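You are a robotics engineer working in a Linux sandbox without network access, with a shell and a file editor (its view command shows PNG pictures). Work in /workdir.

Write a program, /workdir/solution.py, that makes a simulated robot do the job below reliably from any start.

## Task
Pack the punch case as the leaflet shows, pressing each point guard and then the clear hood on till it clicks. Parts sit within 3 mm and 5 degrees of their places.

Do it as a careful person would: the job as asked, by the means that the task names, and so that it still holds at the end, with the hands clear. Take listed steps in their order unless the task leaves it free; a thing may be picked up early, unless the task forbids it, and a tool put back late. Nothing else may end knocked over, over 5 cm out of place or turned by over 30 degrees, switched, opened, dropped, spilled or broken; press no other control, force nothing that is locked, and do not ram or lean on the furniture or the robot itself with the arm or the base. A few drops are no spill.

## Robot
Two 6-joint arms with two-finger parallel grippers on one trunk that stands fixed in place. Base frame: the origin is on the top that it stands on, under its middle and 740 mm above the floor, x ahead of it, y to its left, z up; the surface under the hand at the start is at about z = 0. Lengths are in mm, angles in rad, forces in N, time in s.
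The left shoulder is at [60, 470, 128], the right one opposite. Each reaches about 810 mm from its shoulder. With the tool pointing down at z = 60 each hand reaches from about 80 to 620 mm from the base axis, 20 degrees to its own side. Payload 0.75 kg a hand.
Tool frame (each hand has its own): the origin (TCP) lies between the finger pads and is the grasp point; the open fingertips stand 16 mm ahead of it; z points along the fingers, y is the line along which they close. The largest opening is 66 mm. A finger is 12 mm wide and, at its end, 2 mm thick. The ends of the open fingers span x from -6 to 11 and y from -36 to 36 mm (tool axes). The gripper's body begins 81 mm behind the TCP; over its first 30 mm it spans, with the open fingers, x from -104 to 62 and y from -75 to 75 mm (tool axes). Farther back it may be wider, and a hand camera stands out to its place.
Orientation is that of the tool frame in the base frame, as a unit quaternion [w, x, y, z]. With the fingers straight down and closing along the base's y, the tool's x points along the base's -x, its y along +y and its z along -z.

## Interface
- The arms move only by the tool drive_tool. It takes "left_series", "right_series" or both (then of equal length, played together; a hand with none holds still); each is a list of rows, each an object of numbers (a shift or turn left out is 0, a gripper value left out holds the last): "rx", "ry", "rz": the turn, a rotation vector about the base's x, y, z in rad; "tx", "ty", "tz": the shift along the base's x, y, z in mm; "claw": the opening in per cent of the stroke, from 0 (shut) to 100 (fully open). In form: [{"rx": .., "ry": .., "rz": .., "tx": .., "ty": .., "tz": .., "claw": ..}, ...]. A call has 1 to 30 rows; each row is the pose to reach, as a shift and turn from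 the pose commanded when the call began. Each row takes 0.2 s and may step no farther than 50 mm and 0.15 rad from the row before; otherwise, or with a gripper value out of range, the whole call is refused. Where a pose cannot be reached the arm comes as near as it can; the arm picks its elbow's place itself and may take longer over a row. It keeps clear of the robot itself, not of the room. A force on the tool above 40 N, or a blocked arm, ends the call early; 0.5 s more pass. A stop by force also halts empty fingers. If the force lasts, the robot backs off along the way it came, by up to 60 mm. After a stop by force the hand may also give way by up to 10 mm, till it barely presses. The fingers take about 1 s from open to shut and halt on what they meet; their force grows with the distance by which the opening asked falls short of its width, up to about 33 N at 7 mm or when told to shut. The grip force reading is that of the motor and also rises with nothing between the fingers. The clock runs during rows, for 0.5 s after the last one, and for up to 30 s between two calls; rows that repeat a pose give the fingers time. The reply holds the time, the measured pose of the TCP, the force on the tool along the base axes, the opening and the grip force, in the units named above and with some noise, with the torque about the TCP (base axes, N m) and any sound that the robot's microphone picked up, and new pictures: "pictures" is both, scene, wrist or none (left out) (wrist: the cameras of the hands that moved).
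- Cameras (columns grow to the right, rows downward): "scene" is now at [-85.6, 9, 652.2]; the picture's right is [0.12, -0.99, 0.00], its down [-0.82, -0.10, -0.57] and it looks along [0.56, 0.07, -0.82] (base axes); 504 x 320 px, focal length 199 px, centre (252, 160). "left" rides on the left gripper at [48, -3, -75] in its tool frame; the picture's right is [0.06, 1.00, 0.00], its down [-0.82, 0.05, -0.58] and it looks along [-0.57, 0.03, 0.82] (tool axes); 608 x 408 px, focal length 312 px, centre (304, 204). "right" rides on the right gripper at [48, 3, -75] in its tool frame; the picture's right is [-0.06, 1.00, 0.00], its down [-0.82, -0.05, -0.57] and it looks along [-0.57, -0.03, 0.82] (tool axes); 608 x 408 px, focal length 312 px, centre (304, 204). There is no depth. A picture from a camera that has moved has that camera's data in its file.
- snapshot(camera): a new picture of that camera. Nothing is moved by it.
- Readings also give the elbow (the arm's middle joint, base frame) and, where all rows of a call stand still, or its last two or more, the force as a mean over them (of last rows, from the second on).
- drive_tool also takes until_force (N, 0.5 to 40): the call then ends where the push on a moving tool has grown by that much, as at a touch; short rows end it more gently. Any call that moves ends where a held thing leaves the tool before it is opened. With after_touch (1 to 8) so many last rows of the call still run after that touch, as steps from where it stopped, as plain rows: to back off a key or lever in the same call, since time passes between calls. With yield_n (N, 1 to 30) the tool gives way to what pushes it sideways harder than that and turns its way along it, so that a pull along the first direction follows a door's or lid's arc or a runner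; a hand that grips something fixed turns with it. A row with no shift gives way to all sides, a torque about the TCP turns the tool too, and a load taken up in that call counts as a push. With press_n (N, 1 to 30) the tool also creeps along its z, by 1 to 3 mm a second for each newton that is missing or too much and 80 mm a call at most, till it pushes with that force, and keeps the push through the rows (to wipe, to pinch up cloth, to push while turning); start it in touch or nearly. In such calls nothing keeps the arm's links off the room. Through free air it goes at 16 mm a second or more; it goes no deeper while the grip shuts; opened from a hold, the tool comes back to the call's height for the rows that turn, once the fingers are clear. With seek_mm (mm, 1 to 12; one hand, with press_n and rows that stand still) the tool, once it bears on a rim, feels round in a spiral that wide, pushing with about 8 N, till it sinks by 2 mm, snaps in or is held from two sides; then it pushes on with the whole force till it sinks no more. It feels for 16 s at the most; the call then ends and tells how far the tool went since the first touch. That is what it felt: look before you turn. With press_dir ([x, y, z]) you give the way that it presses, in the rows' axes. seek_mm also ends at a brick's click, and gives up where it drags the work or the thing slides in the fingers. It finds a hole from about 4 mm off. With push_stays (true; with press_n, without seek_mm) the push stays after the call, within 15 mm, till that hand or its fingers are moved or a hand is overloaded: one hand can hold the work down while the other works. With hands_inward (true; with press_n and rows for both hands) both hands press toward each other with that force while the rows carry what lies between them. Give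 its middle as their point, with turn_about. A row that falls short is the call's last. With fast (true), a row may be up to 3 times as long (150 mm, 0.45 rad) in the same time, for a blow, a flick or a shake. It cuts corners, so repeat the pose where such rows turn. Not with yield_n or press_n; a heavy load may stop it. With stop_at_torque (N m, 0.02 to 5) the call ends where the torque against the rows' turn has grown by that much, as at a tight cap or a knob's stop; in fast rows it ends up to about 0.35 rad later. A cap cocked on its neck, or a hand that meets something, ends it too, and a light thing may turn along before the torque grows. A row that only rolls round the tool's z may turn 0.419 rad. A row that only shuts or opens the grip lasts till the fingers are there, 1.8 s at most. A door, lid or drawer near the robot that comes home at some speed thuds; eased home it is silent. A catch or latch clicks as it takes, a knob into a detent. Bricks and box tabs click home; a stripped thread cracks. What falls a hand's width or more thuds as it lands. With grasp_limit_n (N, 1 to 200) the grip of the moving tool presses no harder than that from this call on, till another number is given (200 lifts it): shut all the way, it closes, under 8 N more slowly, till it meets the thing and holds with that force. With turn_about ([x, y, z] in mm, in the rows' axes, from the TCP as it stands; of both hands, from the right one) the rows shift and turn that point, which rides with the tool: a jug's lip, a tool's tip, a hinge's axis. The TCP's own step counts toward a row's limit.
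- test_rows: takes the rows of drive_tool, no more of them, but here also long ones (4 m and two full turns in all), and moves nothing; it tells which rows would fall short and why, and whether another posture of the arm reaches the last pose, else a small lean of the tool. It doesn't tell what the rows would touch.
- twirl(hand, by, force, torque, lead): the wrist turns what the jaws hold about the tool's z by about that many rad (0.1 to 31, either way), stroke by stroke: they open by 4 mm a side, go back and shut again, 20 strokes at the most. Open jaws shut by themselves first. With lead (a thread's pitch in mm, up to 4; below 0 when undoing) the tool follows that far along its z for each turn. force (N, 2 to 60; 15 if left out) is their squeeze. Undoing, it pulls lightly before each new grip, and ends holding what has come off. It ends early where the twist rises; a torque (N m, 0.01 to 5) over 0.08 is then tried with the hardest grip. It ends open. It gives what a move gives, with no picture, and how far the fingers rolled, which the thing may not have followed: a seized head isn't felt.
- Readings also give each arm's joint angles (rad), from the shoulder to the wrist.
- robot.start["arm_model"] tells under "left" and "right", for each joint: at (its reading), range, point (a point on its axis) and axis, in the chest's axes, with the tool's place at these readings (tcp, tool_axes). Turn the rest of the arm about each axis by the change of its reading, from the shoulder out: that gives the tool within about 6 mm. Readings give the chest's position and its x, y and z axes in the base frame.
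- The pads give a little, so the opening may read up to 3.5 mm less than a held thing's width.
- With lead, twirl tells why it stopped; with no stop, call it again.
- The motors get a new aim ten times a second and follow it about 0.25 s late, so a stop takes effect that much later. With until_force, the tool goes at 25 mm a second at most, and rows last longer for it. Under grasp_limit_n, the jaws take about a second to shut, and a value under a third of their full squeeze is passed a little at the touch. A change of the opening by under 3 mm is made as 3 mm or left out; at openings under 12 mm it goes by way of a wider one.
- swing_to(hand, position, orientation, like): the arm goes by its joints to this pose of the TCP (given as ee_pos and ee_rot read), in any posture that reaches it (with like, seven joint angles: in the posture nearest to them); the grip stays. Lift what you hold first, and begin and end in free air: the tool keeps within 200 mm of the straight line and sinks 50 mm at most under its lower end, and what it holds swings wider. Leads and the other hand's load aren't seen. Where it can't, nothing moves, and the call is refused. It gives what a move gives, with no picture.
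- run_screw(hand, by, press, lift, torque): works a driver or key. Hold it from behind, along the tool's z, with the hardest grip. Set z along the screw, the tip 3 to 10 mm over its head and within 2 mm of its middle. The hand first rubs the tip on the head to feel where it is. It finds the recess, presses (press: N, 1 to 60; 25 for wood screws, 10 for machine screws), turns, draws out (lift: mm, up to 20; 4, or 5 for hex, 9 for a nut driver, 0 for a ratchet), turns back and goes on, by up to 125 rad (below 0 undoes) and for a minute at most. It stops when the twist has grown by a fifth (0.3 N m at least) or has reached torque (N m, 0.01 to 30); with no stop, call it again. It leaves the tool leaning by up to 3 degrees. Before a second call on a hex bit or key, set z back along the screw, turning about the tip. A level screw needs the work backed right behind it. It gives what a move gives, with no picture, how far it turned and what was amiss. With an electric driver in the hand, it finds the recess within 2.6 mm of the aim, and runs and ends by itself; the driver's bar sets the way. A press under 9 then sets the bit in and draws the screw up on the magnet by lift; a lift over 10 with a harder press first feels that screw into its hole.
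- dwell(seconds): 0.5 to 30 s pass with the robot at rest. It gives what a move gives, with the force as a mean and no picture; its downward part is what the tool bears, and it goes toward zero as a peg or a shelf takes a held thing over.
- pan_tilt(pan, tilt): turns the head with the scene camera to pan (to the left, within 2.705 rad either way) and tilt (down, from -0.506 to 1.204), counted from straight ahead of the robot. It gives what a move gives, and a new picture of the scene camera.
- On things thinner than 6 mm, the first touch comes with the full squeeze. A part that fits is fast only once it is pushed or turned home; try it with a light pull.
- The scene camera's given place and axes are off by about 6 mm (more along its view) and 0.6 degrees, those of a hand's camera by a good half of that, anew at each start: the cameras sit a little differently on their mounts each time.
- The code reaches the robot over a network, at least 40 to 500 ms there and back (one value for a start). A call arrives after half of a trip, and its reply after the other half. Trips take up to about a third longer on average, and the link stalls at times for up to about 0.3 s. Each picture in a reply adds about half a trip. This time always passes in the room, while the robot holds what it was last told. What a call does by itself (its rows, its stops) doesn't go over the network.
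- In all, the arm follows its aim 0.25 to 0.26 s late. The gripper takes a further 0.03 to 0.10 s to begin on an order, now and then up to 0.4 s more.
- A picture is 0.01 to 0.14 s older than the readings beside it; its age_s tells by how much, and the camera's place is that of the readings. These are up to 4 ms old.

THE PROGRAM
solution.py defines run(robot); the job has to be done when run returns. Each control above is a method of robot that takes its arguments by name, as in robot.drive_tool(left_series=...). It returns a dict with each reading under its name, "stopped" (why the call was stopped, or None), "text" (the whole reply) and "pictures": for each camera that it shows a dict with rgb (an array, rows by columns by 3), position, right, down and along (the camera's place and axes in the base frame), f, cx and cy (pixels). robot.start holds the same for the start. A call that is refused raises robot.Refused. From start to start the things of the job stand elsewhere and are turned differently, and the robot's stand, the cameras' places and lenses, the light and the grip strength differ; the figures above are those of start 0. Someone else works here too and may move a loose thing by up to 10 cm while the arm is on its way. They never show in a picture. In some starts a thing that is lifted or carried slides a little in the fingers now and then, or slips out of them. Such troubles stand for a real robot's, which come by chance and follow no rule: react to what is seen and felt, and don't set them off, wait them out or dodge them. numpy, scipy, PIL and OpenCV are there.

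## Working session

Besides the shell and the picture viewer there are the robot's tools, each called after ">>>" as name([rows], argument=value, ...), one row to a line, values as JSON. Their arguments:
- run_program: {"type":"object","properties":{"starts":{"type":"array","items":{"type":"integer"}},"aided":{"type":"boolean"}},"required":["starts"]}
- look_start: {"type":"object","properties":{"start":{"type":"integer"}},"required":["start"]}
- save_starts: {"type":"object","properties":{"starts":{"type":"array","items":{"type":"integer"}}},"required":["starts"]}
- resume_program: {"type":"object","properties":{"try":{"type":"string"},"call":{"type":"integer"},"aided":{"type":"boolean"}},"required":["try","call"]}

Start 0 reads:
clock: 0.0
left_ee_pos: [317.6, 156.9, 231.1]
left_ee_rot: [-0.003, 0.0, 1.0, 0.005]
left_ft_force: [-0.4, 0.2, -0.6]
left_moment: [-0.05, -0.04, -0.01]
left_opening: 66.0
left_grasp_force: 0.1
left_joint angles: [0.883, 0.168, 0.0, 1.347, 0.0, 1.639, 0.881]
left_elbow: [129.1, 386.0, 413.9]
right_ee_pos: [328.8, -132.1, 265.2]
right_ee_rot: [-0.004, -0.001, 1.0, -0.005]
right_ft_force: [-0.9, 0.4, 0.0]
right_moment: [0.0, 0.03, -0.01]
right_opening: 66.0
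right_grasp_force: 0.0
right_joint angles: [0.899, 0.284, 0.0, 1.065, 0.0, 1.805, 0.895]
right_elbow: [148.0, -359.0, 399.1]
chest position: [0.1, -0.1, 128.0]
chest axes: [[1.0, 0.0004, 0.0], [-0.0004, 1.0, 0.0], [0.0, 0.0, 1.0]]
head pan, tilt: [0.122, 0.969]
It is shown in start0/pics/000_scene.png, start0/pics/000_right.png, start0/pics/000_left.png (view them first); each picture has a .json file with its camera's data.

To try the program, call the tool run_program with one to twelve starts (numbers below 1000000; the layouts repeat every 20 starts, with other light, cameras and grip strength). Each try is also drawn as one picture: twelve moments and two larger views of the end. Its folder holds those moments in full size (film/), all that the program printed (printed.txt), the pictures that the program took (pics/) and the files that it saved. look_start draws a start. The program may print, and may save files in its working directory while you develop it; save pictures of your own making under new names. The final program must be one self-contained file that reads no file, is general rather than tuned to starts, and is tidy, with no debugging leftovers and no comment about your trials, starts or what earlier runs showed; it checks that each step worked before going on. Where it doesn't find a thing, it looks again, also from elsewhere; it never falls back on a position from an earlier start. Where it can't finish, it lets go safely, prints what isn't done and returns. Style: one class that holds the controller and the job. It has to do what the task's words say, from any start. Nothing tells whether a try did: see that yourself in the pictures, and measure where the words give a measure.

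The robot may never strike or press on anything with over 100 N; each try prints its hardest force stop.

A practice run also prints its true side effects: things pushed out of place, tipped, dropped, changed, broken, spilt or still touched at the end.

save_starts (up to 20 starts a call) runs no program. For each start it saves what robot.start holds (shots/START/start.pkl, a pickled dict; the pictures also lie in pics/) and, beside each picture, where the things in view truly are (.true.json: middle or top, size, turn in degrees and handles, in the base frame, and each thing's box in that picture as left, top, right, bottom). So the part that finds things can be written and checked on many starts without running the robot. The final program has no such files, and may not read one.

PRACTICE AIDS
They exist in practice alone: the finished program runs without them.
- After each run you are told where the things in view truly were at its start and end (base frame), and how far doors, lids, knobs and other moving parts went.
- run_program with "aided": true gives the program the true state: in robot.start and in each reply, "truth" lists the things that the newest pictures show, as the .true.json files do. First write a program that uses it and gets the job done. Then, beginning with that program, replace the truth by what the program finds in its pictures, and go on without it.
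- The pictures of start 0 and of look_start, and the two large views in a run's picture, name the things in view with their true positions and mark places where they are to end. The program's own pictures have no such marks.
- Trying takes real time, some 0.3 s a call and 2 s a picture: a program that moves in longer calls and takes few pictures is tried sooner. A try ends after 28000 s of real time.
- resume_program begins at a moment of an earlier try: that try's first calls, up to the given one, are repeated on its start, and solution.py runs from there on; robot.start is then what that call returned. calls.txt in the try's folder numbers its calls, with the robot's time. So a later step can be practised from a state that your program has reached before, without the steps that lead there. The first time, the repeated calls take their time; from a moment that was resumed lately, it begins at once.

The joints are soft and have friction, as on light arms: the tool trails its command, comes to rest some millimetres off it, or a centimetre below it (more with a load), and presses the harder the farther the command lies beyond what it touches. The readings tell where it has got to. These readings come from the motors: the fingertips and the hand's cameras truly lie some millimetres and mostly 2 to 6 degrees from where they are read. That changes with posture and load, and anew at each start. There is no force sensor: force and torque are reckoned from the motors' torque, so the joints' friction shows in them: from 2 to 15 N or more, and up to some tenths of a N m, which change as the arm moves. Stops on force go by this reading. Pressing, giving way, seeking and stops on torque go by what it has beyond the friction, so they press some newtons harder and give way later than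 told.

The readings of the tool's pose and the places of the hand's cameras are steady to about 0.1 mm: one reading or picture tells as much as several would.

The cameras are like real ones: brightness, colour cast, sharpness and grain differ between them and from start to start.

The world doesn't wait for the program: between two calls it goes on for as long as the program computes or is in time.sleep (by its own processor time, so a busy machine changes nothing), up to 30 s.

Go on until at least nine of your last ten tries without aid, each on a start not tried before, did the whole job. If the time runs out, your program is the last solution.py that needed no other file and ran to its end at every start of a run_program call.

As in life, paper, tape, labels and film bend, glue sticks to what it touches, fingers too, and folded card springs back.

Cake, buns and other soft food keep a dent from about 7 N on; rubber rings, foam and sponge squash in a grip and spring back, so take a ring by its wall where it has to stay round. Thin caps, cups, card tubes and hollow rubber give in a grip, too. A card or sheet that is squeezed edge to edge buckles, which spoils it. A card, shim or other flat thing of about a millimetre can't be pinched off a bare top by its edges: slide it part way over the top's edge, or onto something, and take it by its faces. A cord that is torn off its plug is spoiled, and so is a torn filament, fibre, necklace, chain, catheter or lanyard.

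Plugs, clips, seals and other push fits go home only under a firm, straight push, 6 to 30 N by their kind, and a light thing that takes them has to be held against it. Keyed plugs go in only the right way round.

```bash
cd /workdir; ls -laR . | head -50; for f in start0/pics/*.json; do echo $f; cat $f; echo; done
```

```text
.:
total 16
drwxr-xr-x  4 agent agent 4096 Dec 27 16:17 .
drwxr-xr-x 22 root  root  4096 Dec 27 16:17 ..
drwxr-xr-x  2 agent agent 4096 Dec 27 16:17 pics
drwxr-xr-x  3 agent agent 4096 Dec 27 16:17 start0

./pics:
total 8
drwxr-xr-x 2 agent agent 4096 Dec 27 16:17 .
drwxr-xr-x 4 agent agent 4096 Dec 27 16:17 ..

./start0:
total 12
drwxr-xr-x 3 agent agent 4096 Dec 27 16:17 .
drwxr-xr-x 4 agent agent 4096 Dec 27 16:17 ..
drwxr-xr-x 2 agent agent 4096 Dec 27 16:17 pics

./start0/pics:
total 968
drwxr-xr-x 2 agent agent   4096 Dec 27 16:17 .
drwxr-xr-x 3 agent agent   4096 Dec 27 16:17 ..
-rw-r--r-- 1 agent agent    193 Jan  1  1970 000_left.json
-rw-r--r-- 1 agent agent 329734 Jan  1  1970 000_left.png
-rw-r--r-- 1 agent agent    197 Jan  1  1970 000_right.json
-rw-r--r-- 1 agent agent 345872 Jan  1  1970 000_right.png
-rw-r--r-- 1 agent agent    193 Jan  1  1970 000_scene.json
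-rw-r--r-- 1 agent agent 290313 Jan  1  1970 000_scene.png
start0/pics/000_left.json
{"position": [270.0, 153.3, 305.7], "right": [-0.059, 0.9982, 0.0098], "down": [0.8204, 0.043, 0.5701], "along": [0.5686, 0.0417, -0.8215], "f": 312.2, "cx": 304.0, "cy": 204.0, "age_s": 0.112}
start0/pics/000_right.json
{"position": [281.0, -127.4, 341.4], "right": [0.0582, 0.9982, -0.0104], "down": [0.8208, -0.0419, 0.5696], "along": [0.5682, -0.0417, -0.8218], "f": 312.2, "cx": 304.0, "cy": 204.0, "age_s": 0.09}
start0/pics/000_scene.json
{"position": [-85.6, 9.0, 652.2], "right": [0.1219, -0.9925, 0.0], "down": [-0.8177, -0.1004, -0.5668], "along": [0.5626, 0.0691, -0.8238], "f": 198.9, "cx": 252.0, "cy": 160.0, "age_s": 0.103}
```

View /workdir/start0/pics/000_scene.png

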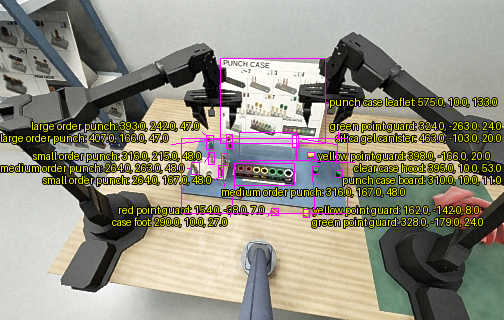

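View /workdir/start0/pics/000_right.png

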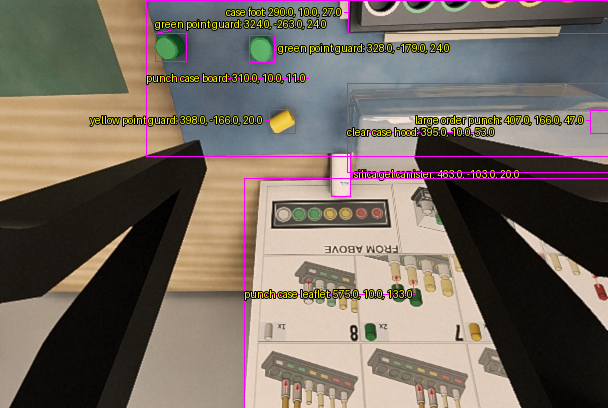

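View /workdir/start0/pics/000_left.png

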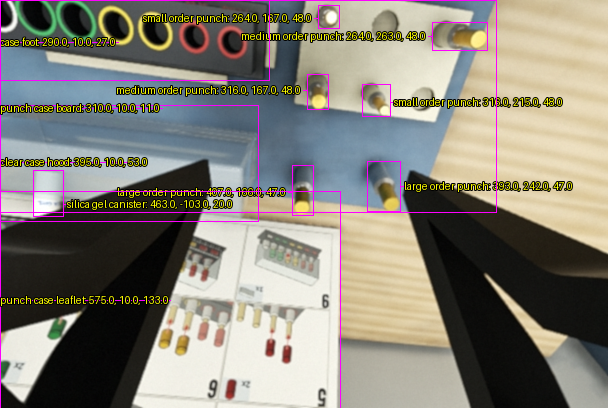

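>>> save_starts(starts=[0,1,2,3,4,5,6,7,8,9,10,11,12,13,14,15,16,17,18,19])

```text
shots/0: start.pkl, pics/000_scene.true.json, pics/000_right.true.json, pics/000_left.true.json
shots/1: start.pkl, pics/000_scene.true.json, pics/000_right.true.json, pics/000_left.true.json
shots/2: start.pkl, pics/000_scene.true.json, pics/000_right.true.json, pics/000_left.true.json
shots/3: start.pkl, pics/000_scene.true.json, pics/000_right.true.json, pics/000_left.true.json
shots/4: start.pkl, pics/000_scene.true.json, pics/000_right.true.json, pics/000_left.true.json
shots/5: start.pkl, pics/000_scene.true.json, pics/000_right.true.json, pics/000_left.true.json
shots/6: start.pkl, pics/000_scene.true.json, pics/000_right.true.json, pics/000_left.true.json
shots/7: start.pkl, pics/000_scene.true.json, pics/000_right.true.json, pics/000_left.true.json
shots/8: start.pkl, pics/000_scene.true.json, pics/000_right.true.json, pics/000_left.true.json
shots/9: start.pkl, pics/000_scene.true.json, pics/000_right.true.json, pics/000_left.true.json
shots/10: start.pkl, pics/000_scene.true.json, pics/000_right.true.json, pics/000_left.true.json
shots/11: start.pkl, pics/000_scene.true.json, pics/000_right.true.json, pics/000_left.true.json
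shots/12: start.pkl, pics/000_scene.true.json, pics/000_right.true.json, pics/000_left.true.json
shots/13: start.pkl, pics/000_scene.true.json, pics/000_right.true.json, pics/000_left.true.json
shots/14: start.pkl, pics/000_scene.true.json, pics/000_right.true.json, pics/000_left.true.json
shots/15: start.pkl, pics/000_scene.true.json, pics/000_right.true.json, pics/000_left.true.json
shots/16: start.pkl, pics/000_scene.true.json, pics/000_right.true.json, pics/000_left.true.json
shots/17: start.pkl, pics/000_scene.true.json, pics/000_right.true.json, pics/000_left.true.json
shots/18: start.pkl, pics/000_scene.true.json, pics/000_right.true.json, pics/000_left.true.json
shots/19: start.pkl, pics/000_scene.true.json, pics/000_right.true.json, pics/000_left.true.json
```

```bash
cd /workdir; nproc; free -g; python3 -c "import cv2, scipy, numpy, PIL, sys; print(cv2.__version__, scipy.__version__, numpy.__version__, PIL.__version__, sys.version)"; pip list 2>/dev/null | head -60
```

```text
2
               total        used        free      shared  buff/cache   available
Mem:               3           0           3           0           0           3
Swap:              0           0           0
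4.12.0 1.16.1 2.3.5 12.3.0 3.13.15 (main, Aug  5 2026, 12:25:43) [GCC 15.3.0]
```

```bash
cd /workdir; ls shots/0 shots/0/pics; cat shots/0/pics/000_scene.true.json; echo; python3 -c "
import pickle
d=pickle.load(open('shots/0/start.pkl','rb'))
for k,v in d.items():
    if k=='pictures':
        for c,p in v.items(): print(c,{a:(b if a!='rgb' else b.shape) for a,b in p.items()})
    else: print(k,':',v)
"
```

```text
shots/0:
pics
start.pkl

shots/0/pics:
000_left.json
000_left.png
000_left.true.json
000_right.json
000_right.png
000_right.true.json
000_scene.json
000_scene.png
000_scene.true.json
{"time_s": 0.0, "things": [{"name": "small order punch", "centre": [264.0, 167.0, 48.0], "size": [14.0, 14.0, 70.0], "yaw": -90.0, "tilt": 0, "foot_top_z": [13.0, 83.0], "box": [218, 165, 223, 177]}, {"name": "small order punch", "centre": [316.0, 215.0, 48.0], "size": [14.0, 14.0, 70.0], "yaw": -90.0, "tilt": 0, "foot_top_z": [13.0, 83.0], "box": [208, 152, 214, 164]}, {"name": "medium order punch", "centre": [264.0, 263.0, 48.0], "size": [17.0, 17.0, 70.0], "yaw": -90.0, "tilt": 0, "foot_top_z": [13.0, 83.0], "box": [191, 162, 199, 174]}, {"name": "medium order punch", "centre": [316.0, 167.0, 48.0], "size": [17.0, 17.0, 70.0], "yaw": -90.0, "tilt": 0, "foot_top_z": [13.0, 83.0], "box": [221, 153, 227, 165]}, {"name": "large order punch", "centre": [407.0, 166.0, 47.0], "size": [20.0, 20.0, 70.0], "yaw": 115.0, "tilt": 0, "foot_top_z": [12.0, 82.0], "box": [226, 134, 232, 148]}, {"name": "large order punch", "centre": [393.0, 242.0, 47.0], "size": [20.0, 20.0, 70.0], "yaw": -75.0, "tilt": 0, "foot_top_z": [12.0, 82.0], "box": [206, 135, 213, 149]}, {"name": "silica gel canister", "centre": [463.0, -103.0, 20.0], "size": [22.0, 22.0, 48.0], "yaw": -157.0, "tilt": 61, "foot_top_z":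 [-2.0, 43.0], "box": [292, 135, 298, 147]}, {"name": "red point guard", "centre": [154.0, -38.0, 7.0], "size": [14.0, 14.0, 23.0], "yaw": 150.0, "tilt": 90, "foot_top_z": [-1.0, 15.0], "box": [271, 208, 278, 215]}, {"name": "yellow point guard", "centre": [162.0, -142.0, 8.0], "size": [17.0, 17.0, 23.0], "yaw": -9.0, "tilt": 90, "foot_top_z": [0.0, 17.0], "box": [303, 209, 309, 217]}, {"name": "yellow point guard", "centre": [398.0, -166.0, 20.0], "size": [17.0, 17.0, 23.0], "yaw": -96.0, "tilt": 90, "foot_top_z": [12.0, 29.0], "box": [307, 152, 314, 158]}, {"name": "green point guard", "centre": [324.0, -263.0, 24.0], "size": [20.0, 20.0, 23.0], "yaw": -16.0, "tilt": 0, "foot_top_z": [12.0, 35.0], "box": [335, 170, 342, 177]}, {"name": "green point guard", "centre": [328.0, -179.0, 24.0], "size": [20.0, 20.0, 23.0], "yaw": 23.0, "tilt": 0, "foot_top_z": [12.0, 35.0], "box": [312, 166, 319, 174]}, {"name": "clear case hood", "centre": [395.0, 10.0, 53.0], "size": [213.0, 51.0, 81.0], "yaw": -90.0, "tilt": 0, "foot_top_z": [12.0, 93.0], "box": [239, 132, 296, 160]}, {"name": "case foot", "centre": [290.0, 10.0, 27.0], "size": [220.0, 58.0, 30.0], "yaw": -90.0, "tilt": 0, "foot_top_z": [12.0, 42.0], "box": [234, 163, 294, 185]}, {"name": "punch case board", "centre": [310.0, 10.0, 11.0], "size": [580.0, 260.0, 22.0], "yaw": -90.0, "tilt": 0, "foot_top_z": [0.0, 22.0], "box": [181, 138, 347, 213]}, {"name": "punch case leaflet", "centre": [575.0, 10.0, 133.0], "size": [420.0, 193.0, 265.0], "yaw": -90.0, "tilt": 0, "foot_top_z": [0.0, 265.0], "box": [220, 58, 325, 143]}]}
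stopped : None
text : clock: 0.0
left_ee_pos: [317.6, 156.9, 231.1]
left_ee_rot: [-0.003, 0.0, 1.0, 0.005]
left_ft_force: [-0.4, 0.2, -0.6]
left_moment: [-0.05, -0.04, -0.01]
left_opening: 66.0
left_grasp_force: 0.1
left_joint angles: [0.883, 0.168, 0.0, 1.347, 0.0, 1.639, 0.881]
left_elbow: [129.1, 386.0, 413.9]
right_ee_pos: [328.8, -132.1, 265.2]
right_ee_rot: [-0.004, -0.001, 1.0, -0.005]
right_ft_force: [-0.9, 0.4, 0.0]
right_moment: [0.0, 0.03, -0.01]
right_opening: 66.0
right_grasp_force: 0.0
right_joint angles: [0.899, 0.284, 0.0, 1.065, 0.0, 1.805, 0.895]
right_elbow: [148.0, -359.0, 399.1]
chest position: [0.1, -0.1, 128.0]
chest axes: [[1.0, 0.0004, 0.0], [-0.0004, 1.0, 0.0], [0.0, 0.0, 1.0]]
head pan, tilt: [0.122, 0.969]
clock : 0.0
left_ee_pos : [317.6, 156.9, 231.1]
left_ee_rot : [-0.003, 0.0, 1.0, 0.005]
left_ft_force : [-0.4, 0.2, -0.6]
left_moment : [-0.05, -0.04, -0.01]
left_opening : 66.0
left_grasp_force : 0.1
left_joint angles : [0.883, 0.168, 0.0, 1.347, 0.0, 1.639, 0.881]
left_elbow : [129.1, 386.0, 413.9]
right_ee_pos : [328.8, -132.1, 265.2]
right_ee_rot : [-0.004, -0.001, 1.0, -0.005]
right_ft_force : [-0.9, 0.4, 0.0]
right_moment : [0.0, 0.03, -0.01]
right_opening : 66.0
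right_grasp_force : 0.0
right_joint angles : [0.899, 0.284, 0.0, 1.065, 0.0, 1.805, 0.895]
right_elbow : [148.0, -359.0, 399.1]
chest position : [0.1, -0.1, 128.0]
chest axes : [[1.0, 0.0004, 0.0], [-0.0004, 1.0, 0.0], [0.0, 0.0, 1.0]]
head pan, tilt : [0.122, 0.969]
scene {'position': array([-85.6,   9. , 652.2]), 'right': array([ 0.1219, -0.9925,  0.    ]), 'down': array([-0.8177, -0.1004, -0.5668]), 'along': array([ 0.5626,  0.0691, -0.8238]), 'f': 198.9, 'cx': 252.0, 'cy': 160.0, 'age_s': 0.103, 'rgb': (320, 504, 3)}
right {'position': array([ 281. , -127.4,  341.4]), 'right': array([ 0.0582,  0.9982, -0.0104]), 'down': array([ 0.8208, -0.0419,  0.5696]), 'along': array([ 0.5682, -0.0417, -0.8218]), 'f': 312.2, 'cx': 304.0, 'cy': 204.0, 'age_s': 0.09, 'rgb': (408, 608, 3)}
left {'position': array([270. , 153.3, 305.7]), 'right': array([-0.059 ,  0.9982,  0.0098]), 'down': array([0.8204, 0.043 , 0.5701]), 'along': array([ 0.5686,  0.0417, -0.8215]), 'f': 312.2, 'cx': 304.0, 'cy': 204.0, 'age_s': 0.112, 'rgb': (408, 608, 3)}
arm_model : {'left': {'at': [0.88296, 0.16685, 0.0, 1.34792, -0.00052, 1.63886, 0.88191], 'range': [[-3.05433, 3.05433], [-1.81514, 1.22173], [0.0, 0.0], [0.03491, 3.10669], [-3.05433, 3.05433], [-1.8326, 2.19911], [-3.05433, 3.05433]], 'point': [[60.0, 470.0, -48.0], [60.0, 470.0, 0.0], [60.0, 470.0, 0.0], [128.9, 386.1, 286.0], [255.7, 231.8, 297.2], [319.1, 154.7, 302.8], [318.3, 155.7, 198.0]], 'axis': [[0.0, 0.0, -1.0], [0.7726, 0.6349, 0.0], [0.0, 0.0, 0.0], [0.7726, 0.6349, 0.0], [-0.6339, 0.7714, -0.0559], [0.7726, 0.6349, 0.0005], [0.0073, -0.0097, 0.9999]], 'slides': [False, False, False, False, False, False, False], 'tcp': [317.7, 156.6, 103.0], 'tool_axes': [[-1.0, 0.0001, 0.0065], [0.0002, 1.0, 0.0097], [-0.0065, 0.0097, -0.9999]]}, 'right':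 {'at': [0.89867, 0.28484, 0.0, 1.0643, 0.0, 1.80502, 0.89588], 'range': [[-3.05433, 3.05433], [-1.81514, 1.22173], [0.0, 0.0], [0.03491, 3.10669], [-3.05433, 3.05433], [-1.8326, 2.19911], [-3.05433, 3.05433]], 'point': [[60.0, -470.0, -48.0], [60.0, -470.0, 0.0], [60.0, -470.0, 0.0], [148.1, -359.3, 271.2], [269.6, -206.6, 315.1], [330.3, -130.3, 337.1], [329.5, -131.3, 232.4]], 'axis': [[0.0, 0.0, 1.0], [-0.7825, 0.6226, 0.0], [0.0, 0.0, 0.0], [-0.7825, 0.6226, 0.0], [0.6074, 0.7634, 0.2197], [-0.7825, 0.6226, 0.0], [-0.0079, -0.01, -0.9999]], 'slides': [False, False, False, False, False, False, False], 'tcp': [328.8, -132.3, 137.4], 'tool_axes': [[-1.0, -0.0021, 0.0071], [-0.0022, 0.9999, -0.01], [-0.0071, -0.01, -0.9999]]}}
```

```bash
cd /workdir; mkdir -p v; python3 -c "
from PIL import Image
im=Image.open('shots/0/pics/000_scene.png'); im.resize((1512,960),Image.LANCZOS).save('v/a.png')
im=Image.open('shots/0/pics/000_right.png'); im.rotate(180).resize((1520,1020),Image.LANCZOS).save('v/b.png')
im=Image.open('shots/0/pics/000_left.png'); im.rotate(180).resize((1520,1020),Image.LANCZOS).save('v/c.png')
"
```

```text
(no output)
```

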